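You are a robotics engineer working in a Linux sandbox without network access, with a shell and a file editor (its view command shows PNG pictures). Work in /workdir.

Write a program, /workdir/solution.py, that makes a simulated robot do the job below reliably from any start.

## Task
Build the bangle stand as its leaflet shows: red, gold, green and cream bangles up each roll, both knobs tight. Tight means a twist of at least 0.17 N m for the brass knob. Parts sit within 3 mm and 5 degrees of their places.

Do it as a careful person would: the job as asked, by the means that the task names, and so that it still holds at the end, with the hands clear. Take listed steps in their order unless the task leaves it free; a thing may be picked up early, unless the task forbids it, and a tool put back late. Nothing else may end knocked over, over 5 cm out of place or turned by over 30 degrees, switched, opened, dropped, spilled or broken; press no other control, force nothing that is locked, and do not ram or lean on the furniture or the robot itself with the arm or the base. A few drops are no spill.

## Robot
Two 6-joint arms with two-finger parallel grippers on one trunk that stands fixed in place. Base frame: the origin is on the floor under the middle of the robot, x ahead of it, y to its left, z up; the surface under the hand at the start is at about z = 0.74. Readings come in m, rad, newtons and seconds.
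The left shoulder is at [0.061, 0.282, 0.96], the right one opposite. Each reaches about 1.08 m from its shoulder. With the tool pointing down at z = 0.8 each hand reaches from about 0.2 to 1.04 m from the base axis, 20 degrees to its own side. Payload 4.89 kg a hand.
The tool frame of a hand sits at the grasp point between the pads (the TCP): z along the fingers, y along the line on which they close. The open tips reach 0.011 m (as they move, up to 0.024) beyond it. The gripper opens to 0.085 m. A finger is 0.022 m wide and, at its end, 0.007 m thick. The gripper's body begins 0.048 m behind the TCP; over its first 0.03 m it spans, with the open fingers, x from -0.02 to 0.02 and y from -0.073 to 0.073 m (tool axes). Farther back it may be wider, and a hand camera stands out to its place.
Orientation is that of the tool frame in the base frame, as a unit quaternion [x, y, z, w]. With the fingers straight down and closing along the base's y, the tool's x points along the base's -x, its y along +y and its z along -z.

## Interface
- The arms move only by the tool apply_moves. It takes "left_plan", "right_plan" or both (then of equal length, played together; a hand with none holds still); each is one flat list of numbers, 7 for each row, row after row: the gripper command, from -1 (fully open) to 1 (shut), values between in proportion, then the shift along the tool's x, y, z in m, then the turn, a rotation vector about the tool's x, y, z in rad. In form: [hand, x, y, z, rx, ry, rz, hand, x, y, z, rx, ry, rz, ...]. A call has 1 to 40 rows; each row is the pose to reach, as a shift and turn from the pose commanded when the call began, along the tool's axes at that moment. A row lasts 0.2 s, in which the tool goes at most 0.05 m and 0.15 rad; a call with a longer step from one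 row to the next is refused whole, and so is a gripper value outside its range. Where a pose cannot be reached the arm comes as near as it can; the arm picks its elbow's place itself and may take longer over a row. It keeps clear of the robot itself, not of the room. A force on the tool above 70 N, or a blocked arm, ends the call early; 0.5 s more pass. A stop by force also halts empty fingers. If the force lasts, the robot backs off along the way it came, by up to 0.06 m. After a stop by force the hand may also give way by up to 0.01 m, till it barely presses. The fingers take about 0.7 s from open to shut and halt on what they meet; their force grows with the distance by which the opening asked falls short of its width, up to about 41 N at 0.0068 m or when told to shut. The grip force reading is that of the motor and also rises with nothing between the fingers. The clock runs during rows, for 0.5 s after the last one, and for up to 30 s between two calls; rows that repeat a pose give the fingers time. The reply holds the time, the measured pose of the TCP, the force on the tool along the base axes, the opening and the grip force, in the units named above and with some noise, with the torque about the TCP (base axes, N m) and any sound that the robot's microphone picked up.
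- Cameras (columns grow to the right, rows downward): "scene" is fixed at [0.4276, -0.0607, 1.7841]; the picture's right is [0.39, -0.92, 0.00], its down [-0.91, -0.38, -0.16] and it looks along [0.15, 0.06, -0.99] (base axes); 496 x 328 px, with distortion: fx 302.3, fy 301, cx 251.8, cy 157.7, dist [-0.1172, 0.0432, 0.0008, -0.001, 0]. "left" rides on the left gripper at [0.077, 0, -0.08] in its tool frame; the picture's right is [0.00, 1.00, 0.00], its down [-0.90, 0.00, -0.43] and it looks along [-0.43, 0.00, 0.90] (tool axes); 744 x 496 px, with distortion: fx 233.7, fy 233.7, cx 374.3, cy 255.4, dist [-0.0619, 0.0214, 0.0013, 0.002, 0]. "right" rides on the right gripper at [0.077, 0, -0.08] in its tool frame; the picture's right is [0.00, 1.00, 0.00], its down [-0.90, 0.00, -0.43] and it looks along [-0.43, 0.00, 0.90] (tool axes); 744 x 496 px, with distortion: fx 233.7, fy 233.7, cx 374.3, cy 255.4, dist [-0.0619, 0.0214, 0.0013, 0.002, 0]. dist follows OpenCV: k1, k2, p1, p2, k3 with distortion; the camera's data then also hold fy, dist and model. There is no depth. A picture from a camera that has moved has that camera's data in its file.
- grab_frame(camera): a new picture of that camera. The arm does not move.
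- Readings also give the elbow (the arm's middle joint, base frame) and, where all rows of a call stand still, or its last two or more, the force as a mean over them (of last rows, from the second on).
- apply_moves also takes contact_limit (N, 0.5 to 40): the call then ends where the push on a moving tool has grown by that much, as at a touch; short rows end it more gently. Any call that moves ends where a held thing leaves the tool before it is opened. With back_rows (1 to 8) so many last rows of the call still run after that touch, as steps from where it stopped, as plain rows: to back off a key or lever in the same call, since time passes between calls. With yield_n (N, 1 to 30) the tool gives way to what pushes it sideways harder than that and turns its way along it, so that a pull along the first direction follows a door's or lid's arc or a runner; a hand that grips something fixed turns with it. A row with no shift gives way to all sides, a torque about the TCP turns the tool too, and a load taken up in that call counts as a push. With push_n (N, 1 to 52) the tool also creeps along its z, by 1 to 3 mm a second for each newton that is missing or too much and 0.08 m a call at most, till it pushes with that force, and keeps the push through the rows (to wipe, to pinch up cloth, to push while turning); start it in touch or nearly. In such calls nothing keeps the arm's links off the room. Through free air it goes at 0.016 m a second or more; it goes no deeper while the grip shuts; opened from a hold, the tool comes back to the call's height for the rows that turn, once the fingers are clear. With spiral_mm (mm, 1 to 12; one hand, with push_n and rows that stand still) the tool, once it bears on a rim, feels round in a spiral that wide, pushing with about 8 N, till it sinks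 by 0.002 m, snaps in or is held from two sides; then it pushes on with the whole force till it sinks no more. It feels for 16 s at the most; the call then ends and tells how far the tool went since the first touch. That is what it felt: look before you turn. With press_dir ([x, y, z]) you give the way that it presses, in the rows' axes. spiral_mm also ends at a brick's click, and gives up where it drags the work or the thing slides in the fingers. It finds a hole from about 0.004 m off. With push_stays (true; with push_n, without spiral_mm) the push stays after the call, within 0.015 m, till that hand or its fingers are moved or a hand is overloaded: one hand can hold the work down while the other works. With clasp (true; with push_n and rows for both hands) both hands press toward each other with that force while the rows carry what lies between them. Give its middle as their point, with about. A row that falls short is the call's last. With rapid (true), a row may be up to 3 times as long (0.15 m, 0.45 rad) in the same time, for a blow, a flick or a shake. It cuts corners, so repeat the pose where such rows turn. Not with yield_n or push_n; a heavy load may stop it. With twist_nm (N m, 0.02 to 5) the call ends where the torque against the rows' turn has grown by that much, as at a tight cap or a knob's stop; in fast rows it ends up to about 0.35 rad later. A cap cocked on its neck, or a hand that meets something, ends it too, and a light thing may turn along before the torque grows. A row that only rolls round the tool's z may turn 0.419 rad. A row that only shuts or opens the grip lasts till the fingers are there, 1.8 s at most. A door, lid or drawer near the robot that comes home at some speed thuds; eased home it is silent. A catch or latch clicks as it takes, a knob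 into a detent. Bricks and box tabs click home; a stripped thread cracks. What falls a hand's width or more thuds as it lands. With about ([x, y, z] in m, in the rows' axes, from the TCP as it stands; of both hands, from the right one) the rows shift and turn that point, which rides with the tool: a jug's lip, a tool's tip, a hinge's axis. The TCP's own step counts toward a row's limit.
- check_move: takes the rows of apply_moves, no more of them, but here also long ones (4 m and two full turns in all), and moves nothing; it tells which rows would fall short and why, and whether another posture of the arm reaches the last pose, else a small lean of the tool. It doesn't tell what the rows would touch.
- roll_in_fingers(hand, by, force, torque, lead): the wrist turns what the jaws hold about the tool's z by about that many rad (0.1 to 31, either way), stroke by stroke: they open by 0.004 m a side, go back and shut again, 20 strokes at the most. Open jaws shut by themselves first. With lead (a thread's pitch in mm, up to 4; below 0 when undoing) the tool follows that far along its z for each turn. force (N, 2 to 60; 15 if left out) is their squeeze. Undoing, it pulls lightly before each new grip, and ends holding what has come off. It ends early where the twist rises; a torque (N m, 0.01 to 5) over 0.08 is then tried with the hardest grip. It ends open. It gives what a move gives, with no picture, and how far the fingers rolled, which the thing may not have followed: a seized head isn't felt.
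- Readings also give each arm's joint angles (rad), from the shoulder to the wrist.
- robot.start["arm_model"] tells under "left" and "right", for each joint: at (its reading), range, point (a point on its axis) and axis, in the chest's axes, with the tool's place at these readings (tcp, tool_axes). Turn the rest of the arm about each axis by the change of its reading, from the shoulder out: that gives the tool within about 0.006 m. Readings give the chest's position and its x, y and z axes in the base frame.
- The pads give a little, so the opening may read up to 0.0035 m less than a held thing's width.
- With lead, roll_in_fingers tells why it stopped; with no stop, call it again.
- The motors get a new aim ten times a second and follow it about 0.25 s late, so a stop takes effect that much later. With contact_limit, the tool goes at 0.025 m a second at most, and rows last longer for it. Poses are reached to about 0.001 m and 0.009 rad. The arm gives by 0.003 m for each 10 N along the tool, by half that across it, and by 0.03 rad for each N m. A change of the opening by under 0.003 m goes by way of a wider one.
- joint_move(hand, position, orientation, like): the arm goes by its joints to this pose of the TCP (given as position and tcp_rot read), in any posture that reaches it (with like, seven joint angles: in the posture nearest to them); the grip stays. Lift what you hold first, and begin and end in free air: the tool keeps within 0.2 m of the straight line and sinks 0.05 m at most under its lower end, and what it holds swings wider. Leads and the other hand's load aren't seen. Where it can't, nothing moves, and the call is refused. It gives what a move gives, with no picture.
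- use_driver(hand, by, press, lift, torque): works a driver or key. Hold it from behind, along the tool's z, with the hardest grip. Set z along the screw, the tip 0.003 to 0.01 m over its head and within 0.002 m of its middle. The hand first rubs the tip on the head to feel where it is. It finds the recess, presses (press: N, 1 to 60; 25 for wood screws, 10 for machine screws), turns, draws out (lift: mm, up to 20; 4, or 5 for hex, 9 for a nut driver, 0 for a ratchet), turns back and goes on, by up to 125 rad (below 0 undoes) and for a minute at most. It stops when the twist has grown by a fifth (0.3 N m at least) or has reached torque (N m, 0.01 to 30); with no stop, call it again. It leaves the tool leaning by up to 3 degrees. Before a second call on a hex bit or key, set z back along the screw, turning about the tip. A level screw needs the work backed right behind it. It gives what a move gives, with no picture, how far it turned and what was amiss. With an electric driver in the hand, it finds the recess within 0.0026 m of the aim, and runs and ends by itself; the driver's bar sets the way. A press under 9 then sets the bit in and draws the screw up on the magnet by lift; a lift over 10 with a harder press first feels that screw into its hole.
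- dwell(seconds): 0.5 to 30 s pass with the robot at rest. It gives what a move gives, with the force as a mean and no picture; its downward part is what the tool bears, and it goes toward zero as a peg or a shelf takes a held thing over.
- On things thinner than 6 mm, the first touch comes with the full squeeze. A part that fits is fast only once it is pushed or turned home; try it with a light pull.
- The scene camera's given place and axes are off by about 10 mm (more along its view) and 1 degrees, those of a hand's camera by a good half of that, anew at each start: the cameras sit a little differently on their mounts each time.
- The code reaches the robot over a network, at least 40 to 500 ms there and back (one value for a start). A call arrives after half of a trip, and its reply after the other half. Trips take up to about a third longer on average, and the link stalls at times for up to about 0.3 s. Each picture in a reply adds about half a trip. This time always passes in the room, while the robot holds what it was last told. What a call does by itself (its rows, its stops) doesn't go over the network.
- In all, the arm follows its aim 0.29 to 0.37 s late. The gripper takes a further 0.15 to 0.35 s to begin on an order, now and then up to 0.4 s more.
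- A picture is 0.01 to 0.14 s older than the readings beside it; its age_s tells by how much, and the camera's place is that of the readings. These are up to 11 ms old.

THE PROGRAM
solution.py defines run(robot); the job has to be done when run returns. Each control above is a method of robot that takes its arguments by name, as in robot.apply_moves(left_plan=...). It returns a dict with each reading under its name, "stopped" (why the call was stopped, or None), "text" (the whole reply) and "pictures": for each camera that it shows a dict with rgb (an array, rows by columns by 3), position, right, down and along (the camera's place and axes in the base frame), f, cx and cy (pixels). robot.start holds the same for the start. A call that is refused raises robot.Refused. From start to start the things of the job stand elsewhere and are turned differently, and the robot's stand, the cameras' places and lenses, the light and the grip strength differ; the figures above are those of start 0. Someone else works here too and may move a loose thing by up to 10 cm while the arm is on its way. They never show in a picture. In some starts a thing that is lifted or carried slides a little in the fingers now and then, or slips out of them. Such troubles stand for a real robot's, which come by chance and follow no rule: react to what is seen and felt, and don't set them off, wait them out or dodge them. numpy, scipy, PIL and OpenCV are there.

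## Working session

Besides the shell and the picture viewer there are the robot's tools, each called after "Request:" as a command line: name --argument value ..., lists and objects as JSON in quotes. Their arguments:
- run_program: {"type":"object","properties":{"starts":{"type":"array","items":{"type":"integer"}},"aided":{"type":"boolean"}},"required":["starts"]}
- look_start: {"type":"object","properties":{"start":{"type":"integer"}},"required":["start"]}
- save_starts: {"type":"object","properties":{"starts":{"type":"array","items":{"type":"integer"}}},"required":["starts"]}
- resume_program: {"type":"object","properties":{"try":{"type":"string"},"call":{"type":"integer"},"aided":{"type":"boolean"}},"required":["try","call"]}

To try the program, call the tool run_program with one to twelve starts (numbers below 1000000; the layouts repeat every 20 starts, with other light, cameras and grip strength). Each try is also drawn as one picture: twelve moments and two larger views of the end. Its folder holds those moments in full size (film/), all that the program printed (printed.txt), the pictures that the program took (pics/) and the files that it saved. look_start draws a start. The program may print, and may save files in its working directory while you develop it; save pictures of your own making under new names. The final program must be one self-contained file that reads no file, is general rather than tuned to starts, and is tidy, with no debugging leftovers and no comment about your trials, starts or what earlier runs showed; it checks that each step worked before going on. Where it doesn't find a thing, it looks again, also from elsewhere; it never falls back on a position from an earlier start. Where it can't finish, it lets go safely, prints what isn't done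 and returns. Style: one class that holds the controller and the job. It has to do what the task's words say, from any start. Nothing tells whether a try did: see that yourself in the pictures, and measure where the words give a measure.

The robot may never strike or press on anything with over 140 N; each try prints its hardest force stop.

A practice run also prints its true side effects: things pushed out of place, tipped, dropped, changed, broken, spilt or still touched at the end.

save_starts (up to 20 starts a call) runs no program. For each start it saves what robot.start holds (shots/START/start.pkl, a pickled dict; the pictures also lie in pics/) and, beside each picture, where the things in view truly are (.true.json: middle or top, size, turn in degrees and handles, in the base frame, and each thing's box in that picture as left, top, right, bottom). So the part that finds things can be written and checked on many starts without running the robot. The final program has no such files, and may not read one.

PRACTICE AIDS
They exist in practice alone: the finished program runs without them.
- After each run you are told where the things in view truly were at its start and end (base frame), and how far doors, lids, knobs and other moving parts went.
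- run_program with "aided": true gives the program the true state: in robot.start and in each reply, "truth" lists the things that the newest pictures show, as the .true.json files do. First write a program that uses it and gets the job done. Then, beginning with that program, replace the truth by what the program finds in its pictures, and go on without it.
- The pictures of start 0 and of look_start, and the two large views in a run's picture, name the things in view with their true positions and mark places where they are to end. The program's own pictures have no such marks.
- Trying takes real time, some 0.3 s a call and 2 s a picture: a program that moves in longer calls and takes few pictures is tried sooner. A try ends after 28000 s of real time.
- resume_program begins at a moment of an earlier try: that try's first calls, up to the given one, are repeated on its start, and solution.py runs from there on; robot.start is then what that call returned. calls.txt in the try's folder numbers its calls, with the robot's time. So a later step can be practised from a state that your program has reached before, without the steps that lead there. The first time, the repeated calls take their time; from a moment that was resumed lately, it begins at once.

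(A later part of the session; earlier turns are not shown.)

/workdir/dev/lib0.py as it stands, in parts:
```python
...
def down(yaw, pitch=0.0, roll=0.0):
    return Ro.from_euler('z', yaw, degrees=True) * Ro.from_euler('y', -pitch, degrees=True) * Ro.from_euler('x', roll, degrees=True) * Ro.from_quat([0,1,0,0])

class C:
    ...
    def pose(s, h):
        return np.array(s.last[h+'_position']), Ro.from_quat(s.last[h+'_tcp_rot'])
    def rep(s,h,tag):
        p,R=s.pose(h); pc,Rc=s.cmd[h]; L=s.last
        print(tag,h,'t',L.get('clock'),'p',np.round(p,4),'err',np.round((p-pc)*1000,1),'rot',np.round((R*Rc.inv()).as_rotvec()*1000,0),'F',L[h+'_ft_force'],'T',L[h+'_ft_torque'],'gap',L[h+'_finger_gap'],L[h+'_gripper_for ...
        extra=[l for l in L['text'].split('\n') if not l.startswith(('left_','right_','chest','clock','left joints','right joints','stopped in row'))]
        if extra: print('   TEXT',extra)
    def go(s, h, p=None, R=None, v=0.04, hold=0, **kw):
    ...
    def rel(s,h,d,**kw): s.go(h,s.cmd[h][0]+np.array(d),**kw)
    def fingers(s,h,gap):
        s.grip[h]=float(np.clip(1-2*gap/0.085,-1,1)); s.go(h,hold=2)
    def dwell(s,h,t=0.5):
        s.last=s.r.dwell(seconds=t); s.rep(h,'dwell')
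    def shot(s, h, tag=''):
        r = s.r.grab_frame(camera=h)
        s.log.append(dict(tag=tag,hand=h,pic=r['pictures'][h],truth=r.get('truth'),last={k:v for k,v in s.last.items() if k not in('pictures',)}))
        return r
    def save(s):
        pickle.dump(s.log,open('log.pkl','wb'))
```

Request:
resume_program --try "runs/005_start0" --call 237 --aided true

```text
start 0: the program ran to its end; ended at 342 s after 24 calls; force stops 0; side effects: bg knob1 is still touched; picture: runs/007_start0/film.png
truly, at the start (base frame, m): granite base middle [0.681, 0.056, 0.802], turned -85.0 degrees; bangle middle [0.429, 0.21, 0.747], turned -108.0 degrees; bangle middle [0.712, -0.156, 0.747], turned 144.0 degrees; bangle middle [0.774, -0.299, 0.747], turned 118.0 degrees; bangle middle [0.792, -0.05, 0.747], turned 94.0 degrees; bangle middle [0.679, 0.283, 0.747], turned 172.0 degrees; bangle middle [0.562, -0.263, 0.747], turned 33.0 degrees; bangle middle [0.552, 0.131, 0.747], turned -78.0 degrees; bangle middle [0.8, 0.14, 0.747], turned -110.0 degrees; flocked roll middle [0.539, 0.264, 0.779], turned 170.0 degrees; flocked roll middle [0.816, -0.157, 0.779], turned 10.0 degrees; carrying bar middle [0.533, -0.031, 0.746], turned -110.0 degrees; brass knob middle [0.783, 0.304, 0.751], turned 158.0 degrees; brass knob middle [0.561, -0.15, 0.751], turned 160.0 degrees; leg clamp middle [0.62, -0.405, 0.744], turned 0.0 degrees; clamp screw middle [0.67, -0.405, 0.754], turned 90.0 degrees
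truly, at the end (base frame, m): granite base middle [0.681, 0.056, 0.802], turned -85.0 degrees; bangle middle [0.677, 0.108, 0.769], turned -107.0 degrees; bangle middle [0.686, 0.004, 0.769], turned 145.0 degrees; bangle middle [0.685, 0.005, 0.783], turned 119.0 degrees; bangle middle [0.677, 0.108, 0.783], turned 95.0 degrees; bangle middle [0.679, 0.108, 0.797], turned 173.0 degrees; bangle middle [0.686, 0.004, 0.797], turned 32.0 degrees; bangle middle [0.677, 0.108, 0.811], turned -77.0 degrees; bangle middle [0.685, 0.004, 0.811], turned -110.0 degrees; flocked roll middle [0.677, 0.108, 0.801], turned 170.0 degrees; flocked roll middle [0.685, 0.004, 0.801], turned 10.0 degrees; carrying bar middle [0.682, 0.057, 0.858], turned -85.0 degrees; brass knob middle [0.783, 0.304, 0.751], turned 158.0 degrees; brass knob middle [0.686, 0.004, 0.875], turned 160.0 degrees; duster middle [0.633, 0.484, 0.746], its own corners [[0.551, 0.399, 0.744], [0.711, 0.405, 0.741], [0.699, 0.563, 0.743], [0.545, 0.558, 0.741]], 80% lying open; bangle leaflet middle [0.973, 0.012, 0.873], turned -91.0 degrees
.0 
go right t 315.2 p [ 0.5336 -0.0316  0.7654] err [ 0.8  0.  -0.6] rot [-1.  2. -2.] F [-0.4, -0.2, 0.0] T [0.04, 0.03, -0.02] gap 0.0278 32.1 
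off [-0.00027362 -0.         -0.        ]
go right t 317.0 p [ 0.5331 -0.0305  0.9402] err [0.3 1.1 0.2] rot [-1.  2. -2.] F [0.0, -0.3, 0.4] T [-0.01, 0.0, 0.0] gap 0.0278 31.9 
go right t 318.9 p [0.6821 0.0573 0.9384] err [ 0.9  1.  -1.6] rot [ 1. -1. -4.] F [-0.6, -0.6, -0.3] T [-0.03, 0.01, 0.01] gap 0.0278 31.9 
go right t 319.8 p [0.681  0.0568 0.901 ] err [-0.2  0.5 -1. ] rot [ 1. -1. -4.] F [-0.2, 0.0, -1.1] T [0.01, 0.03, -0.03] gap 0.0278 32.1 
go right t 321.2 p [0.6814 0.0569 0.8909] err [ 0.2  0.6 -1.1] rot [ 1. -1. -4.] F [0.7, 0.3, -0.3] T [-0.04, 0.03, 0.01] gap 0.0278 31.6 
go right t 323.0 p [0.6815 0.0569 0.8778] err [ 0.3  0.6 15.8] rot [ 3. -3. -4.] F [0.4, 0.3, 0.3] T [0.0, 0.01, 0.03] gap 0.0278 31.6 stopped in row 6 (right hand):
[([0.682, 0.057, 0.858], -85.0, 0)]
go right t 324.8 p [0.6815 0.0569 0.8778] err [0.3 0.6 0. ] rot [ 3. -3. -4.] F [-0.6, -0.6, -0.2] T [-0.03, -0.04, 0.0] gap 0.0454 0.0 
go right t 326.0 p [0.6812 0.0569 0.9576] err [ 0.   0.6 -0.2] rot [ 3. -3. -4.] F [0.2, 0.1, -0.5] T [-0.04, 0.0, 0.0] gap 0.0454 0.0 
[([0.682, 0.057, 0.858], -85.0, 0)]
go right t 329.0 p [ 0.5614 -0.15    0.9203] err [0.4 0.3 0.3] rot [ 4. -2. -4.] F [-0.6, 0.0, 0.9] T [0.01, 0.0, 0.0] gap 0.0492 0.1 
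go right t 330.6 p [ 0.5612 -0.1506  0.7899] err [ 0.2 -0.3  0.4] rot [ 4.  0. -4.] F [-0.1, 0.8, -0.7] T [-0.01, 0.02, 0.04] gap 0.0492 0.1 
go right t 332.4 p [ 0.5609 -0.1506  0.77  ] err [-0.1 -0.3  0.5] rot [ 4. -2. -4.] F [-0.8, -0.1, 0.2] T [0.0, 0.02, 0.0] gap 0.0492 0.0 
go right t 335.0 p [ 0.5608 -0.1505  0.7701] err [-0.2 -0.2  0.6] rot [ 4. -2. -4.] F [-0.8, 0.0, 0.0] T [0.02, 0.03, 0.0] gap 0.0266 23.9 
off [-0.0002  0.      0.    ]
go right t 336.8 p [ 0.5612 -0.1499  0.9394] err [ 0.2  0.4 -0.6] rot [ 4.  0. -4.] F [0.6, 0.3, -1.0] T [0.02, 0.0, 0.01] gap 0.0266 23.6 
go right t 338.6 p [0.6843 0.0052 0.9401] err [-1.2  1.   0.1] rot [ 4. -2. -4.] F [1.1, 0.1, -1.1] T [0.01, 0.05, 0.02] gap 0.0266 23.5 
go right t 339.6 p [0.6852 0.0037 0.9048] err [-0.3 -0.5 -0.2] rot [ 4. -2. -4.] F [0.2, -0.2, -1.4] T [0.0, 0.04, 0.03] gap 0.0266 23.3 
go right t 341.7 p [0.6851 0.0042 0.8943] err [-0.4  0.  14.3] rot [ 4. -2. -4.] F [-1.1, -0.7, 1.3] T [-0.02, 0.01, 0.02] gap 0.0266 23.5 stopped in row 8 (right hand):
[([0.783, 0.304, 0.751], 158.0, 0), ([0.686, 0.004, 0.875], 160.0, 0)]
```

```bash
cd /workdir; d=$(ls -d runs/* | tail -1); echo $d; tail -3 $d/calls.txt
```

```text
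runs/007_start0
259 339.6 s apply_moves
260 341.7 s apply_moves
261 341.8 s grab_frame
```

```bash
cd /workdir; cat runs/007_start0/calls.txt | tail -25 | head -14; cat > dev/e6.py <<'E'
def run(robot):
    c = C(robot); rel=c.rel
    c.grip['right']=1-2*0.022/0.085
    c.cmd['right']=(np.array([0.6812,0.0563,0.8778]),down(-85)); c.cmd['left']=(np.array([0.55,0.38,0.97]),down(0))
    B=np.array([0.6812,0.0557]); u=np.array([np.cos(np.radians(-85)),np.sin(np.radians(-85))])
    rod={'right':B+0.052*u,'left':B-0.052*u}
    h='right'
    def pick(h,xy,z,w,gap,yaw=0,tag=''):
        R=down(yaw); c.grip[h]=1-2*min(0.085,w+0.022)/0.085
        c.go(h,[*xy,0.92],R); c.go(h,[*xy,z+0.02],R)
        rel(h,[0,0,-0.02],v=0.005,contact_limit=10); c.fingers(h,gap)
        off=R.inv().apply(np.r_[xy,z]-c.pose(h)[0])*[1,0,0]; print('off',off)
        c.go(h,[*xy,0.94],R); c.shot(h,'held'+tag); return off
    def tr(name):
        r=c.shot(h,'t'); print([ (t['centre'],t['yaw'],t['tilt']) for t in r['truth'] if t['name'] in name])
    c.go(h,hold=3,push_n=6,spiral_mm=2); print(c.last['stopped']); tr(['carrying bar','granite base'])
    c.cmd[h]=(c.pose(h)[0],down(-85))
    c.fingers(h,0.045); rel(h,[0,0,0.08]); tr(['carrying bar'])
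    off=pick(h,(0.561,-0.1503),0.7695,0.027,0.022,0,'knob')
    xy=rod[h]-down(0).apply(off)[:2]
    c.go(h,[*xy,0.94]); c.go(h,[*xy,0.905])
    rel(h,[0,0,-0.025],v=0.002,contact_limit=4); tr(['brass knob'])
    c.save()
E
cat dev/lib0.py dev/e6.py > solution.py
```

```text
237 305.7 s apply_moves
238 309.3 s apply_moves
239 310.8 s apply_moves
240 312.6 s apply_moves
241 315.2 s apply_moves
242 317.0 s apply_moves
243 317.1 s grab_frame
244 318.9 s apply_moves
245 319.8 s apply_moves
246 321.2 s apply_moves
247 323.0 s apply_moves
248 323.0 s grab_frame
249 324.8 s apply_moves
250 326.0 s apply_moves
```

Request:
resume_program --try "runs/007_start0" --call 248 --aided true

```text
start 0: the program ran to its end; ended at 347 s after 15 calls; force stops 0; side effects: bg knob1 is still touched; picture: runs/008_start0/film.png
truly, at the start (base frame, m): granite base middle [0.681, 0.056, 0.802], turned -85.0 degrees; bangle middle [0.429, 0.21, 0.747], turned -108.0 degrees; bangle middle [0.712, -0.156, 0.747], turned 144.0 degrees; bangle middle [0.774, -0.299, 0.747], turned 118.0 degrees; bangle middle [0.792, -0.05, 0.747], turned 94.0 degrees; bangle middle [0.679, 0.283, 0.747], turned 172.0 degrees; bangle middle [0.562, -0.263, 0.747], turned 33.0 degrees; bangle middle [0.552, 0.131, 0.747], turned -78.0 degrees; bangle middle [0.8, 0.14, 0.747], turned -110.0 degrees; flocked roll middle [0.539, 0.264, 0.779], turned 170.0 degrees; flocked roll middle [0.816, -0.157, 0.779], turned 10.0 degrees; carrying bar middle [0.533, -0.031, 0.746], turned -110.0 degrees; brass knob middle [0.783, 0.304, 0.751], turned 158.0 degrees; brass knob middle [0.561, -0.15, 0.751], turned 160.0 degrees; leg clamp middle [0.62, -0.405, 0.744], turned 0.0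 degrees; clamp screw middle [0.67, -0.405, 0.754], turned 90.0 degrees
truly, at the end (base frame, m): granite base middle [0.681, 0.056, 0.802], turned -85.0 degrees; bangle middle [0.677, 0.107, 0.769], turned -107.0 degrees; bangle middle [0.685, 0.004, 0.769], turned 145.0 degrees; bangle middle [0.685, 0.004, 0.783], turned 118.0 degrees; bangle middle [0.677, 0.107, 0.783], turned 95.0 degrees; bangle middle [0.679, 0.108, 0.797], turned 173.0 degrees; bangle middle [0.685, 0.004, 0.797], turned 32.0 degrees; bangle middle [0.677, 0.108, 0.811], turned -78.0 degrees; bangle middle [0.685, 0.004, 0.811], turned -110.0 degrees; flocked roll middle [0.677, 0.107, 0.801], turned 170.0 degrees; flocked roll middle [0.685, 0.004, 0.801], turned 10.0 degrees; carrying bar middle [0.681, 0.056, 0.846], turned -85.0 degrees; brass knob middle [0.783, 0.304, 0.751], turned 158.0 degrees; brass knob middle [0.686, 0.004, 0.87], turned 162.0 degrees; duster middle [0.633, 0.484, 0.746], its own corners [[0.551, 0.399, 0.744], [0.711, 0.405, 0.741], [0.699, 0.563, 0.743], [0.545, 0.558, 0.741]], 80% lying open; bangle leaflet middle [0.973, 0.012, 0.873], turned -91.0 degrees
go right t 327.8 p [0.6815 0.0564 0.8655] err [  0.3   0.1 -12.3] rot [ 1.  1. -4.] F [-0.3, 0.3, 0.3] T [0.03, -0.01, -0.01] gap 0.0281 32.3 stopped in row 4 (right hand):
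   TEXT ['the right tool went since the first touch: [-0.0002, -0.0007, -0.0123]']
stopped in row 4 (right hand): it sank and bears again, or is held from two sides; the commanded pose is now the measured one
[([0.681, 0.056, 0.802], -85.0, 0), ([0.681, 0.056, 0.846], -85.0, 0)]
go right t 329.6 p [0.6815 0.0564 0.8655] err [0. 0. 0.] rot [ 1.  4. -4.] F [1.4, -0.3, 0.5] T [0.01, -0.01, -0.02] gap 0.0449 0.0 
go right t 330.8 p [0.6818 0.0564 0.9451] err [ 0.3  0.  -0.4] rot [ 1.  1. -4.] F [-1.4, 0.1, 0.6] T [-0.02, -0.01, -0.02] gap 0.0449 0.0 
[([0.681, 0.056, 0.846], -85.0, 0)]
go right t 333.9 p [ 0.5602 -0.1502  0.9203] err [-0.8  0.1  0.3] rot [ 2.  2. -6.] F [-0.3, 0.0, 0.2] T [0.01, -0.03, 0.0] gap 0.0493 0.0 
go right t 335.5 p [ 0.5599 -0.1501  0.79  ] err [-1.1  0.2  0.5] rot [ 4.  4. -6.] F [0.5, -0.2, -0.4] T [0.01, 0.0, -0.03] gap 0.0493 0.1 
go right t 337.3 p [ 0.5597 -0.1503  0.7701] err [-1.3  0.   0.6] rot [ 4.  2. -6.] F [-0.2, 0.2, 0.6] T [0.02, 0.0, -0.01] gap 0.0493 0.0 
go right t 339.9 p [ 0.5596 -0.1503  0.7699] err [-1.4  0.   0.4] rot [ 4.  2. -6.] F [0.0, -0.4, -0.1] T [0.02, -0.01, -0.04] gap 0.0266 23.9 
off [-0.0014  0.      0.    ]
go right t 341.7 p [ 0.5604 -0.1498  0.9391] err [-0.6  0.5 -0.9] rot [ 2.  4. -6.] F [0.6, -0.5, -1.1] T [-0.01, 0.02, 0.02] gap 0.0266 23.5 
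go right t 343.7 p [0.6833 0.004  0.9397] err [-1.   0.1 -0.3] rot [ 4.  4. -6.] F [-0.8, -0.2, -0.4] T [-0.01, -0.02, -0.03] gap 0.0266 23.6 
go right t 344.7 p [0.6842 0.0032 0.9052] err [-0.1 -0.7  0.2] rot [ 4.  2. -6.] F [-0.2, -0.9, -1.5] T [-0.01, 0.01, 0.01] gap 0.0266 23.8 
go right t 347.2 p [0.6837 0.0038 0.8892] err [-0.6 -0.1  9.2] rot [ 4.  2. -6.] F [0.5, 0.4, -0.1] T [0.01, 0.0, 0.02] gap 0.0266 23.4 stopped in row 10 (right hand)
[([0.783, 0.304, 0.751], 158.0, 0), ([0.686, 0.004, 0.87], 162.0, 0)]
```

```bash
cd /workdir; d=$(ls -d runs/* | tail -1); echo $d; head -8 $d/printed.txt; tail -3 $d/calls.txt
```

```text
runs/008_start0
go right t 327.8 p [0.6815 0.0564 0.8655] err [  0.3   0.1 -12.3] rot [ 1.  1. -4.] F [-0.3, 0.3, 0.3] T [0.03, -0.01, -0.01] gap 0.0281 32.3 stopped in row 4 (right hand):
   TEXT ['the right tool went since the first touch: [-0.0002, -0.0007, -0.0123]']
stopped in row 4 (right hand): it sank and bears again, or is held from two sides; the commanded pose is now the measured one
[([0.681, 0.056, 0.802], -85.0, 0), ([0.681, 0.056, 0.846], -85.0, 0)]
go right t 329.6 p [0.6815 0.0564 0.8655] err [0. 0. 0.] rot [ 1.  4. -4.] F [1.4, -0.3, 0.5] T [0.01, -0.01, -0.02] gap 0.0449 0.0 
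go right t 330.8 p [0.6818 0.0564 0.9451] err [ 0.3  0.  -0.4] rot [ 1.  1. -4.] F [-1.4, 0.1, 0.6] T [-0.02, -0.01, -0.02] gap 0.0449 0.0 
[([0.681, 0.056, 0.846], -85.0, 0)]
go right t 333.9 p [ 0.5602 -0.1502  0.9203] err [-0.8  0.1  0.3] rot [ 2.  2. -6.] F [-0.3, 0.0, 0.2] T [0.01, -0.03, 0.0] gap 0.0493 0.0 
261 344.7 s apply_moves
262 347.2 s apply_moves
263 347.3 s grab_frame
```

```bash
cd /workdir; cat > dev/e7.py <<'E'
def run(robot):
    c = C(robot); rel=c.rel; h='right'
    c.grip['right']=1-2*0.022/0.085
    def tr(name):
        r=c.shot(h,'t'); print([ (t['centre'],t['yaw'],t['tilt']) for t in r['truth'] if t['name'] in name])
    for by in [6.283,6.283,31,31]:
        c.last=robot.roll_in_fingers(hand=h,by=by,force=20,torque=0.25,lead=1.0); c.rep(h,'roll'); print(c.last['stopped'],c.last['right_joint angles'], [k for k in c.last if not k.startswith(('left','right'))])
        tr(['brass knob','granite base'])
    c.save()
E
cat dev/lib0.py dev/e7.py > solution.py
```

```text
(no output)
```

Request:
resume_program --try "runs/008_start0" --call 263 --aided true

```text
start 0: the program ran to its end; ended at 530 s after 8 calls; force stops 0; side effects: none; picture: runs/009_start0/film.png
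truly, at the start (base frame, m): granite base middle [0.681, 0.056, 0.802], turned -85.0 degrees; bangle middle [0.429, 0.21, 0.747], turned -108.0 degrees; bangle middle [0.712, -0.156, 0.747], turned 144.0 degrees; bangle middle [0.774, -0.299, 0.747], turned 118.0 degrees; bangle middle [0.792, -0.05, 0.747], turned 94.0 degrees; bangle middle [0.679, 0.283, 0.747], turned 172.0 degrees; bangle middle [0.562, -0.263, 0.747], turned 33.0 degrees; bangle middle [0.552, 0.131, 0.747], turned -78.0 degrees; bangle middle [0.8, 0.14, 0.747], turned -110.0 degrees; flocked roll middle [0.539, 0.264, 0.779], turned 170.0 degrees; flocked roll middle [0.816, -0.157, 0.779], turned 10.0 degrees; carrying bar middle [0.533, -0.031, 0.746], turned -110.0 degrees; brass knob middle [0.783, 0.304, 0.751], turned 158.0 degrees; brass knob middle [0.561, -0.15, 0.751], turned 160.0 degrees; leg clamp middle [0.62, -0.405, 0.744], turned 0.0 degrees; clamp screw middle [0.67, -0.405, 0.754], turned 90.0 degrees
truly, at the end (base frame, m): granite base middle [0.681, 0.055, 0.802], turned -85.0 degrees; bangle middle [0.677, 0.107, 0.769], turned -107.0 degrees; bangle middle [0.685, 0.004, 0.769], turned 144.0 degrees; bangle middle [0.685, 0.004, 0.783], turned 118.0 degrees; bangle middle [0.677, 0.107, 0.783], turned 94.0 degrees; bangle middle [0.679, 0.107, 0.797], turned 172.0 degrees; bangle middle [0.685, 0.003, 0.797], turned 32.0 degrees; bangle middle [0.677, 0.107, 0.811], turned -78.0 degrees; bangle middle [0.685, 0.003, 0.811], turned -110.0 degrees; flocked roll middle [0.677, 0.107, 0.801], turned 170.0 degrees; flocked roll middle [0.685, 0.003, 0.801], turned 10.0 degrees; carrying bar middle [0.681, 0.056, 0.846], turned -86.0 degrees; brass knob middle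 [0.783, 0.304, 0.751], turned 158.0 degrees; brass knob middle [0.685, 0.004, 0.863], turned 133.0 degrees; duster middle [0.633, 0.484, 0.746], its own corners [[0.551, 0.399, 0.744], [0.711, 0.405, 0.741], [0.699, 0.563, 0.743], [0.545, 0.558, 0.741]], 80% lying open; bangle leaflet middle [0.973, 0.012, 0.873], turned -91.0 degrees
roll right t 377.8 p [0.6856 0.0038 0.8882] err [ 1.9 -0.1 -1.3] rot [ 2. -0.  8.] F [-0.1, 0.5, -0.4] T [0.02, 0.0, -0.01] gap 0.0406 0.0 
   TEXT ['fingers rolled: 6.283', 'strokes: 4']
None [0.415, 0.721, 0.0, 1.239, 1.96, 1.566, 0.415] ['stopped', 'text', 'clock', 'chest position', 'chest axes', 'fingers rolled', 'strokes', 'truth', 'pictures']
[([0.681, 0.056, 0.802], -85.0, 0), ([0.783, 0.304, 0.751], 158.0, 0), ([0.686, 0.004, 0.869], 162.0, 0)]
roll right t 408.9 p [0.6856 0.0034 0.8877] err [ 1.9 -0.5 -1.8] rot [20. 10.  8.] F [-0.4, -1.0, 0.3] T [0.01, 0.01, 0.0] gap 0.0406 0.0 
   TEXT ['fingers rolled: 6.283', 'strokes: 4']
None [0.408, 0.719, 0.0, 1.243, 1.96, 1.545, 0.408] ['stopped', 'text', 'clock', 'chest position', 'chest axes', 'fingers rolled', 'strokes', 'truth', 'pictures']
[([0.681, 0.056, 0.802], -85.0, 0), ([0.783, 0.304, 0.751], 158.0, 0), ([0.685, 0.004, 0.868], 164.0, 0)]
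roll right t 478.7 p [0.6855 0.003  0.8846] err [ 1.8 -0.9 -4.9] rot [  -12.    33. -2251.] F [0.1, -1.2, -0.4] T [0.0, 0.0, 0.0] gap 0.0406 0.0 
   TEXT ['fingers rolled: 17.977', 'strokes: 7']
None [0.408, 0.724, 0.0, 1.241, 1.96, 1.546, 2.667] ['stopped', 'text', 'clock', 'chest position', 'chest axes', 'fingers rolled', 'strokes', 'truth', 'pictures']
[([0.681, 0.055, 0.802], -85.0, 0), ([0.783, 0.304, 0.751], 158.0, 0), ([0.685, 0.004, 0.864], -144.0, 0)]
roll right t 529.8 p [0.6854 0.0036 0.8832] err [ 1.7 -0.3 -6.3] rot [ 11.   3. 515.] F [0.4, 0.0, -0.7] T [0.0, 0.01, 0.0] gap 0.0396 0.0 the twist at the wrist rose to
   TEXT ['fingers rolled: 7.487', 'strokes: 5', 'stopped: the twist at the wrist rose to the torque asked for']
the twist at the wrist rose to the torque asked for [0.412, 0.726, 0.0, 1.244, 1.967, 1.557, -0.096] ['stopped', 'text', 'clock', 'chest position', 'chest axes', 'fingers rolled', 'strokes', 'truth', 'pictures']
[([0.681, 0.055, 0.802], -85.0, 0), ([0.783, 0.304, 0.751], 158.0, 0), ([0.685, 0.004, 0.863], 133.0, 0)]
```

```bash
cd /workdir; d=$(ls -d runs/* | tail -1); echo $d; head -8 $d/printed.txt; tail -3 $d/calls.txt
```

```text
runs/009_start0
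roll right t 377.8 p [0.6856 0.0038 0.8882] err [ 1.9 -0.1 -1.3] rot [ 2. -0.  8.] F [-0.1, 0.5, -0.4] T [0.02, 0.0, -0.01] gap 0.0406 0.0 
   TEXT ['fingers rolled: 6.283', 'strokes: 4']
None [0.415, 0.721, 0.0, 1.239, 1.96, 1.566, 0.415] ['stopped', 'text', 'clock', 'chest position', 'chest axes', 'fingers rolled', 'strokes', 'truth', 'pictures']
[([0.681, 0.056, 0.802], -85.0, 0), ([0.783, 0.304, 0.751], 158.0, 0), ([0.686, 0.004, 0.869], 162.0, 0)]
roll right t 408.9 p [0.6856 0.0034 0.8877] err [ 1.9 -0.5 -1.8] rot [20. 10.  8.] F [-0.4, -1.0, 0.3] T [0.01, 0.01, 0.0] gap 0.0406 0.0 
   TEXT ['fingers rolled: 6.283', 'strokes: 4']
None [0.408, 0.719, 0.0, 1.243, 1.96, 1.545, 0.408] ['stopped', 'text', 'clock', 'chest position', 'chest axes', 'fingers rolled', 'strokes', 'truth', 'pictures']
[([0.681, 0.056, 0.802], -85.0, 0), ([0.783, 0.304, 0.751], 158.0, 0), ([0.685, 0.004, 0.868], 164.0, 0)]
269 478.8 s grab_frame
270 529.8 s roll_in_fingers
271 529.9 s grab_frame
```

```bash
cd /workdir; cat > dev/e8.py <<'E'
def run(robot):
    c = C(robot); rel=c.rel; h='right'
    c.grip['right']=1-2*0.022/0.085
    def tr(name):
        r=c.shot(h,'t'); print([ (t['centre'],t['yaw'],t['tilt']) for t in r['truth'] if t['name'] in name])
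    def twist(a,step,lead=0.0,**kw):
        n=int(np.ceil(abs(a)/step)); rows=[]
        for i in range(1,n+1): rows+=[c.grip[h],0,0,lead*a/6.283*i/n,0,0,a*i/n]
        j0=c.last[h+'_joint angles'][6]
        c.last=robot.apply_moves(**{h+'_plan':[float(x) for x in rows]},**kw)
        j1=c.last[h+'_joint angles'][6]; p,R=c.cmd[h]
        done=a if not c.last['stopped'] else j1-j0
        c.cmd[h]=(p-[0,0,lead*done/6.283],R*Ro.from_rotvec([0,0,done])); c.rep(h,'twist %.2f j %.2f'%(j1-j0,j1))
        if c.last['stopped']: print(c.last['stopped'])
    c.cmd[h]=(np.array([0.6843,0.0039,0.8892]),down(0))
    c.fingers(h,0.036); c.go(h,[0.6857,0.0036,0.8892],down(0),v=0.001,contact_limit=5); tr(['brass knob'])
    for k in range(9):
        twist(-2.6-c.last[h+'_joint angles'][6],0.41)
        c.fingers(h,0.0245)
        try: twist(5.2,0.41,0.00125,twist_nm=0.1)
        except robot.Refused as e:
            print('refused',e); twist(5.2,0.41,0,twist_nm=0.1); c.cmd[h]
        st=c.last['stopped']; tr(['brass knob','granite base'])
        if st: break
        c.fingers(h,0.036); c.go(h,[0.6857,0.0036,0.8892-0.00103*(k+1)])
    c.dwell(h,1.0)
    c.fingers(h,0.036); twist(-1.5-c.last[h+'_joint angles'][6],0.41); c.fingers(h,0.0); c.dwell(h,1.0)
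    for k in range(24):
        twist(0.04,0.02); c.dwell(h,0.6)
        if k%4==3: tr(['brass knob','granite base'])
    c.save()
E
cat dev/lib0.py dev/e8.py > solution.py
```

```text
(no output)
```

Request:
resume_program --try "runs/008_start0" --call 263 --aided true

```text
start 0: the program ran to its end; ended at 500 s after 108 calls; force stops 0; side effects: bg knob1 is still touched; picture: runs/010_start0/film.png
truly, at the start (base frame, m): granite base middle [0.681, 0.056, 0.802], turned -85.0 degrees; bangle middle [0.429, 0.21, 0.747], turned -108.0 degrees; bangle middle [0.712, -0.156, 0.747], turned 144.0 degrees; bangle middle [0.774, -0.299, 0.747], turned 118.0 degrees; bangle middle [0.792, -0.05, 0.747], turned 94.0 degrees; bangle middle [0.679, 0.283, 0.747], turned 172.0 degrees; bangle middle [0.562, -0.263, 0.747], turned 33.0 degrees; bangle middle [0.552, 0.131, 0.747], turned -78.0 degrees; bangle middle [0.8, 0.14, 0.747], turned -110.0 degrees; flocked roll middle [0.539, 0.264, 0.779], turned 170.0 degrees; flocked roll middle [0.816, -0.157, 0.779], turned 10.0 degrees; carrying bar middle [0.533, -0.031, 0.746], turned -110.0 degrees; brass knob middle [0.783, 0.304, 0.751], turned 158.0 degrees; brass knob middle [0.561, -0.15, 0.751], turned 160.0 degrees; leg clamp middle [0.62, -0.405, 0.744], turned 0.0 degrees; clamp screw middle [0.67, -0.405, 0.754], turned 90.0 degrees
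truly, at the end (base frame, m): granite base middle [0.681, 0.055, 0.802], turned -86.0 degrees; bangle middle [0.677, 0.107, 0.769], turned -107.0 degrees; bangle middle [0.685, 0.004, 0.769], turned 144.0 degrees; bangle middle [0.685, 0.004, 0.783], turned 118.0 degrees; bangle middle [0.677, 0.107, 0.783], turned 94.0 degrees; bangle middle [0.679, 0.107, 0.797], turned 172.0 degrees; bangle middle [0.685, 0.003, 0.797], turned 32.0 degrees; bangle middle [0.677, 0.107, 0.811], turned -78.0 degrees; bangle middle [0.685, 0.003, 0.811], turned -111.0 degrees; flocked roll middle [0.678, 0.107, 0.801], turned 169.0 degrees; flocked roll middle [0.685, 0.004, 0.801], turned 10.0 degrees; carrying bar middle [0.681, 0.056, 0.846], turned -86.0 degrees; brass knob middle [0.783, 0.304, 0.751], turned 158.0 degrees; brass knob middle [0.685, 0.004, 0.863], turned 126.0 degrees; duster middle [0.633, 0.484, 0.746], its own corners [[0.551, 0.399, 0.744], [0.711, 0.405, 0.741], [0.699, 0.563, 0.743], [0.545, 0.558, 0.741]], 80% lying open; bangle leaflet middle [0.973, 0.012, 0.873], turned -91.0 degrees
 -0. 24.] F [-0.4, -0.3, 0.7] T [-0.02, -0.07, 0.42] gap 0.0266 40.9 
dwell right t 483.1 p [0.6854 0.0045 0.8823] err [-0.3  0.9  0.7] rot [ 4.  1. 20.] F [-0.8, 0.1, 1.3] T [-0.11, -0.09, 0.39] gap 0.0266 41.0 
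twist 0.04 j -0.79 right t 484.2 p [0.6854 0.0042 0.8823] err [-0.3  0.6  0.7] rot [ 2.  1. 24.] F [-1.4, 2.7, 0.9] T [0.02, 0.0, 0.37] gap 0.0266 40.7 
dwell right t 485.4 p [0.6854 0.0041 0.8823] err [-0.3  0.5  0.7] rot [ 2.  1. 18.] F [-3.2, 2.2, 0.7] T [0.13, -0.02, 0.25] gap 0.0266 41.0 
twist 0.04 j -0.75 right t 486.5 p [0.6853 0.004  0.8823] err [-0.4  0.4  0.7] rot [ 2.  1. 22.] F [-0.8, -0.4, 0.8] T [0.03, 0.0, 0.37] gap 0.0266 40.6 
dwell right t 487.6 p [0.6853 0.004  0.8823] err [-0.4  0.4  0.7] rot [ 4.  0. 18.] F [-1.2, -1.1, 1.1] T [-0.15, -0.19, 0.23] gap 0.0266 40.7 
twist 0.04 j -0.71 right t 488.8 p [0.6854 0.0041 0.8823] err [-0.3  0.5  0.7] rot [ 4.  0. 19.] F [0.9, -0.1, 0.2] T [-0.01, -0.01, 0.35] gap 0.0266 41.2 
dwell right t 490.0 p [0.6853 0.0041 0.8823] err [-0.4  0.5  0.7] rot [ 3. -1. 15.] F [0.7, 0.1, 0.4] T [0.15, 0.14, 0.15] gap 0.0266 40.7 
[([0.681, 0.055, 0.802], -86.0, 0), ([0.783, 0.304, 0.751], 158.0, 0), ([0.685, 0.004, 0.863], 127.0, 0)]
twist 0.03 j -0.67 right t 491.2 p [0.6853 0.0041 0.8823] err [-0.4  0.5  0.7] rot [ 0.  0. 22.] F [-0.1, -0.3, 0.0] T [0.0, -0.03, 0.28] gap 0.0266 40.6 
dwell right t 492.4 p [0.6853 0.0041 0.8823] err [-0.4  0.5  0.7] rot [ 0.  0. 18.] F [-1.1, -0.7, 0.6] T [0.11, 0.15, 0.16] gap 0.0266 41.2 
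twist 0.04 j -0.63 right t 493.5 p [0.6854 0.0041 0.8823] err [-0.3  0.5  0.7] rot [ 0.  0. 20.] F [0.5, 0.1, 0.2] T [0.01, 0.04, 0.2] gap 0.0266 41.3 
dwell right t 494.7 p [0.6854 0.0041 0.8823] err [-0.3  0.5  0.7] rot [ 0.  0. 18.] F [-0.2, 0.2, 0.6] T [0.01, -0.01, 0.22] gap 0.0266 40.7 
twist 0.04 j -0.59 right t 495.8 p [0.6854 0.0041 0.8823] err [-0.3  0.5  0.7] rot [ 1. -2. 22.] F [-0.5, 0.4, 1.0] T [0.02, 0.0, 0.19] gap 0.0266 40.9 
dwell right t 497.0 p [0.6854 0.0041 0.8823] err [-0.3  0.5  0.7] rot [ 1. -2. 16.] F [0.7, 0.2, 0.3] T [-0.05, -0.08, 0.12] gap 0.0266 40.4 
twist 0.04 j -0.55 right t 498.1 p [0.6854 0.0041 0.8823] err [-0.3  0.5  0.7] rot [ 1. -2. 16.] F [-1.3, -0.2, 0.3] T [-0.01, -0.03, 0.11] gap 0.0264 41.1 
dwell right t 499.4 p [0.6854 0.0041 0.8823] err [-0.3  0.5  0.7] rot [ 1. -2. 15.] F [-0.7, 0.5, 0.9] T [-0.05, -0.08, 0.07] gap 0.0264 40.7 
[([0.681, 0.055, 0.802], -86.0, 0), ([0.783, 0.304, 0.751], 158.0, 0), ([0.685, 0.004, 0.863], 126.0, 0)]
```

```bash
cd /workdir; d=$(ls -d runs/* | tail -1); echo $d; grep -v "^go" $d/printed.txt | grep -v "^twist 0.0" | sed 's/right //; s/err \[[^]]*\]//' | cut -c1-200; tail -1 $d/calls.txt
```

```text
runs/010_start0
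[([0.783, 0.304, 0.751], 158.0, 0), ([0.686, 0.004, 0.87], 162.0, 0)]
twist -3.02 j -2.60 t 352.5 p [0.6861 0.0036 0.8893]  rot [ 0.  2. -4.] F [-0.9, 0.1, 0.2] T [0.0, 0.0, 0.01] gap 0.0356 0.0 
twist 5.20 j 2.60 t 357.7 p [0.6857 0.0039 0.8884]  rot [ 5.  3. -3.] F [0.2, -0.9, 0.1] T [0.02, -0.02, 0.02] gap 0.0262 11.3 
[([0.681, 0.056, 0.802], -85.0, 0), ([0.783, 0.304, 0.751], 158.0, 0), ([0.686, 0.004, 0.869], -137.0, 0)]
twist -5.20 j -2.60 t 363.9 p [0.686  0.0034 0.8885]  rot [0. 6. 1.] F [0.3, 0.1, -0.9] T [0.03, 0.01, -0.02] gap 0.0361 0.0 
twist 5.21 j 2.60 t 368.9 p [0.6856 0.0039 0.8875]  rot [ 6.  1. -7.] F [-0.8, 2.3, -0.6] T [0.01, 0.03, 0.0] gap 0.0264 8.4 
[([0.681, 0.056, 0.802], -85.0, 0), ([0.783, 0.304, 0.751], 158.0, 0), ([0.686, 0.004, 0.868], -76.0, 0)]
twist -5.20 j -2.60 t 375.0 p [0.6858 0.0039 0.8875]  rot [-2.  4. -2.] F [-0.1, 0.1, -0.3] T [0.03, -0.02, -0.01] gap 0.0365 0.0 
twist 5.20 j 2.60 t 380.1 p [0.6858 0.004  0.8865]  rot [ 3. -1.  1.] F [0.2, 0.5, -0.9] T [-0.02, 0.03, 0.06] gap 0.0264 8.4 
[([0.681, 0.056, 0.802], -85.0, 0), ([0.783, 0.304, 0.751], 158.0, 0), ([0.686, 0.004, 0.867], -14.0, 0)]
twist -5.19 j -2.59 t 386.3 p [0.686  0.0041 0.8861]  rot [-2.  4. -7.] F [-0.6, 0.0, 0.7] T [0.03, -0.03, 0.01] gap 0.0361 0.0 
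twist 5.20 j 2.60 t 391.4 p [0.6856 0.0038 0.8851]  rot [ 3. -1. -5.] F [0.4, 0.2, -0.4] T [0.0, 0.0, 0.02] gap 0.0266 8.7 
[([0.681, 0.056, 0.802], -85.0, 0), ([0.783, 0.304, 0.751], 158.0, 0), ([0.686, 0.004, 0.866], 48.0, 0)]
twist -5.20 j -2.60 t 397.6 p [0.6857 0.004  0.8852]  rot [-2.  2. -7.] F [-0.4, 0.6, -0.5] T [0.0, -0.03, 0.01] gap 0.0362 0.1 
twist 5.20 j 2.60 t 402.8 p [0.6858 0.0039 0.8842]  rot [ 2.  1. -4.] F [0.5, -0.2, 0.4] T [0.01, -0.01, 0.03] gap 0.0266 12.0 
[([0.681, 0.056, 0.802], -85.0, 0), ([0.783, 0.304, 0.751], 158.0, 0), ([0.686, 0.004, 0.865], 111.0, 0)]
twist -5.20 j -2.60 t 408.9 p [0.6861 0.0042 0.8847]  rot [ 0.  6. -2.] F [0.0, -0.5, -1.4] T [-0.01, -0.01, -0.02] gap 0.0363 0.0 
twist 5.20 j 2.60 t 414.2 p [0.6855 0.0039 0.8838]  rot [ 2.  1. -5.] F [0.1, 0.8, 0.5] T [-0.06, -0.03, 0.01] gap 0.0269 11.7 
[([0.681, 0.056, 0.802], -85.0, 0), ([0.783, 0.304, 0.751], 158.0, 0), ([0.686, 0.004, 0.864], 172.0, 0)]
twist -5.20 j -2.60 t 420.3 p [0.6857 0.004  0.8833]  rot [-4.  0. -3.] F [-0.3, -0.1, -0.1] T [-0.03, 0.0, -0.03] gap 0.0362 0.0 
twist 5.20 j 2.60 t 425.5 p [0.6856 0.004  0.8826]  rot [ 3.  4. -2.] F [0.2, -0.4, 0.4] T [-0.04, 0.03, 0.04] gap 0.0266 11.5 
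[([0.681, 0.056, 0.802], -85.0, 0), ([0.783, 0.304, 0.751], 158.0, 0), ([0.686, 0.004, 0.863], -125.0, 0)]
twist -5.19 j -2.60 t 431.7 p [0.6858 0.0043 0.8829]  rot [-2.  8. -4.] F [0.2, 0.6, 0.1] T [0.03, 0.01, 0.02] gap 0.0363 0.2 
twist 1.80 j -0.80 t 435.3 p [0.6854 0.0041 0.8826]  rot [ 0.  0. -2.] F [-0.7, 0.4, -0.1] T [0.02, 0.0, -0.01] gap 0.0263 10.8 stopped in row 6 (right hand):
stopped in row 6 (hand): the torque grew by the amount asked; the commanded pose is now the measured one
[([0.681, 0.056, 0.802], -85.0, 0), ([0.783, 0.304, 0.751], 158.0, 0), ([0.685, 0.004, 0.863], 147.0, 0)]
dwell t 436.9 p [0.6854 0.0041 0.8827]  rot [ 0.  0. 11.] F [-0.9, 0.3, 1.0] T [-0.02, -0.01, 0.02] gap 0.0263 9.9 
twist -0.69 j -1.50 t 439.8 p [0.6854 0.0042 0.8827]  rot [-0. -0. 12.] F [-0.4, 0.0, 0.2] T [-0.01, 0.04, -0.02] gap 0.036 0.0 
dwell t 443.1 p [0.6852 0.0041 0.8827]  rot [-0. -0. 12.] F [-0.9, -1.6, 0.2] T [-0.06, -0.03, 0.02] gap 0.027 40.7 
dwell t 445.5 p [0.6852 0.0042 0.8827]  rot [-0. -0. 15.] F [-0.3, 0.4, -0.8] T [-0.02, -0.06, 0.1] gap 0.0264 40.7 
dwell t 447.8 p [0.6852 0.0042 0.8827]  rot [-0. -0. 12.] F [-0.2, 0.1, 0.7] T [0.01, 0.02, 0.05] gap 0.0264 40.5 
dwell t 450.1 p [0.6852 0.0043 0.8827]  rot [-0. -0. 10.] F [0.5, 0.2, 0.1] T [-0.02, -0.02, 0.07] gap 0.0264 41.4 
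dwell t 452.4 p [0.6852 0.0043 0.8827]  rot [-0. -0. 14.] F [0.4, -0.4, -0.2] T [-0.1, -0.06, 0.11] gap 0.0259 40.8 
[([0.681, 0.056, 0.802], -85.0, 0), ([0.783, 0.304, 0.751], 158.0, 0), ([0.685, 0.004, 0.863], 145.0, 0)]
dwell t 454.9 p [0.6852 0.0044 0.8827]  rot [-0. -0. 17.] F [0.1, -0.1, 0.1] T [0.08, 0.11, 0.1] gap 0.0259 40.8 
dwell t 457.2 p [0.6852 0.0043 0.8827]  rot [ 1.  1. 20.] F [-1.4, 4.0, -0.2] T [-0.01, -0.01, 0.14] gap 0.0259 40.6 
dwell t 459.6 p [0.6852 0.0042 0.8827]  rot [ 3.  0. 17.] F [1.3, 0.0, -0.3] T [-0.08, -0.06, 0.23] gap 0.0259 41.1 
dwell t 461.9 p [0.6853 0.0043 0.8827]  rot [ 1.  1. 15.] F [-3.1, -2.1, -0.1] T [-0.16, -0.04, 0.23] gap 0.0259 40.6 
[([0.681, 0.056, 0.802], -85.0, 0), ([0.783, 0.304, 0.751], 158.0, 0), ([0.685, 0.004, 0.863], 137.0, 0)]
dwell t 464.3 p [0.6853 0.0044 0.8827]  rot [ 1.  1. 15.] F [1.1, -0.7, -0.5] T [0.13, 0.15, 0.2] gap 0.0259 41.1 
dwell t 466.6 p [0.6854 0.0044 0.8824]  rot [ 1.  1. 20.] F [-1.2, 0.3, 1.2] T [0.18, 0.11, 0.29] gap 0.0259 40.0 
dwell t 468.9 p [0.6854 0.0041 0.8824]  rot [ 4.  1. 23.] F [-1.0, 3.6, -0.1] T [-0.09, -0.17, 0.3] gap 0.0263 41.0 
dwell t 471.2 p [0.6854 0.0042 0.8824]  rot [ 0.  3. 22.] F [1.4, -1.0, -0.9] T [0.05, 0.01, 0.33] gap 0.0263 41.1 
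[([0.681, 0.056, 0.802], -85.0, 0), ([0.783, 0.304, 0.751], 158.0, 0), ([0.685, 0.004, 0.863], 131.0, 0)]
dwell t 473.6 p [0.6854 0.0042 0.8824]  rot [ 2.  1. 24.] F [-0.9, 0.8, 1.0] T [-0.07, -0.12, 0.39] gap 0.0263 40.5 
dwell t 476.0 p [0.6854 0.0043 0.8824]  rot [ 1. -2. 24.] F [2.1, -0.2, -0.7] T [0.15, 0.18, 0.2] gap 0.0263 40.6 
dwell t 478.3 p [0.6854 0.0044 0.8824]  rot [ 3. -0. 26.] F [0.7, -0.7, 0.1] T [0.18, 0.15, 0.26] gap 0.0266 40.6 
dwell t 480.6 p [0.6854 0.0044 0.8823]  rot [ 4.  1. 20.] F [-0.5, 0.5, 1.1] T [-0.11, -0.1, 0.35] gap 0.0266 40.9 
[([0.681, 0.056, 0.802], -86.0, 0), ([0.783, 0.304, 0.751], 158.0, 0), ([0.685, 0.004, 0.863], 128.0, 0)]
dwell t 483.1 p [0.6854 0.0045 0.8823]  rot [ 4.  1. 20.] F [-0.8, 0.1, 1.3] T [-0.11, -0.09, 0.39] gap 0.0266 41.0 
dwell t 485.4 p [0.6854 0.0041 0.8823]  rot [ 2.  1. 18.] F [-3.2, 2.2, 0.7] T [0.13, -0.02, 0.25] gap 0.0266 41.0 
dwell t 487.6 p [0.6853 0.004  0.8823]  rot [ 4.  0. 18.] F [-1.2, -1.1, 1.1] T [-0.15, -0.19, 0.23] gap 0.0266 40.7 
dwell t 490.0 p [0.6853 0.0041 0.8823]  rot [ 3. -1. 15.] F [0.7, 0.1, 0.4] T [0.15, 0.14, 0.15] gap 0.0266 40.7 
[([0.681, 0.055, 0.802], -86.0, 0), ([0.783, 0.304, 0.751], 158.0, 0), ([0.685, 0.004, 0.863], 127.0, 0)]
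dwell t 492.4 p [0.6853 0.0041 0.8823]  rot [ 0.  0. 18.] F [-1.1, -0.7, 0.6] T [0.11, 0.15, 0.16] gap 0.0266 41.2 
dwell t 494.7 p [0.6854 0.0041 0.8823]  rot [ 0.  0. 18.] F [-0.2, 0.2, 0.6] T [0.01, -0.01, 0.22] gap 0.0266 40.7 
dwell t 497.0 p [0.6854 0.0041 0.8823]  rot [ 1. -2. 16.] F [0.7, 0.2, 0.3] T [-0.05, -0.08, 0.12] gap 0.0266 40.4 
dwell t 499.4 p [0.6854 0.0041 0.8823]  rot [ 1. -2. 15.] F [-0.7, 0.5, 0.9] T [-0.05, -0.08, 0.07] gap 0.0264 40.7 
[([0.681, 0.055, 0.802], -86.0, 0), ([0.783, 0.304, 0.751], 158.0, 0), ([0.685, 0.004, 0.863], 126.0, 0)]
371 499.5 s grab_frame
```

```bash
cd /workdir; cat > dev/e9.py <<'E'
def run(robot):
    c = C(robot); c.rep=lambda *a:None
    T=robot.start['truth']
    B=np.array([t for t in T if t['name']=='granite base'][0]['centre'][:2]+[0.762])
    park={'left':[0.42,0.45,1.02],'right':[0.42,-0.45,1.02]}
    def view(h,target,yaw,pitch,height,ahead,tag):
        R=down(yaw,pitch); cam=R.apply([0.077,0,-0.08]); f=np.array([np.cos(np.radians(yaw)),np.sin(np.radians(yaw)),0])
        c.go(h,np.array(target)+[0,0,height]-ahead*f-cam,R,hold=1); c.shot(h,tag)
    c.go('right',park['right'])
    for h,sg in [('left',1),('right',-1)]:
        view(h,[0.42,0.2*sg,0.74],0,0,0.36,0,'survey')
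        view(h,[0.68,0.2*sg,0.74],0,0,0.34,0,'survey')
        for yaw,pitch,height,ahead in [(-60*sg,0,0.27,0.06),(0,15,0.24,0.14),(0,-10,0.28,-0.01),(60*sg,0,0.26,0.05)]:
            view(h,B,yaw,pitch,height,ahead,'cal')
        for n in ['bangle','bangle','brass knob','carrying bar','flocked roll']:
            l=[t for t in T if t['name']==n and t['centre'][1]*sg>0 and t['centre'][0]<0.9]
            if not l: continue
            t=l[np.random.RandomState(len(c.log)).randint(len(l))]; P=np.array(t['centre'][:2]+[0.74])
            view(h,P,0,0,0.25,0.07,'look '+n)
            z=0.85 if n=='flocked roll' else 0.81
            if np.linalg.norm(P[:2]-B[:2])>0.18:
                c.go(h,[P[0],P[1],z],hold=1); c.shot(h,'pre '+n); c.go(h,[P[0],P[1],0.92])
        c.go(h,park[h],down(0))
    c.go('left',[0.5,0.2,1.0],down(0)); c.go('right',[0.46,-0.12,1.02],down(90,30),hold=1); c.shot('right','other hand')
    c.save()
E
cat dev/lib0.py dev/e9.py > solution.py
```

```text
(no output)
```

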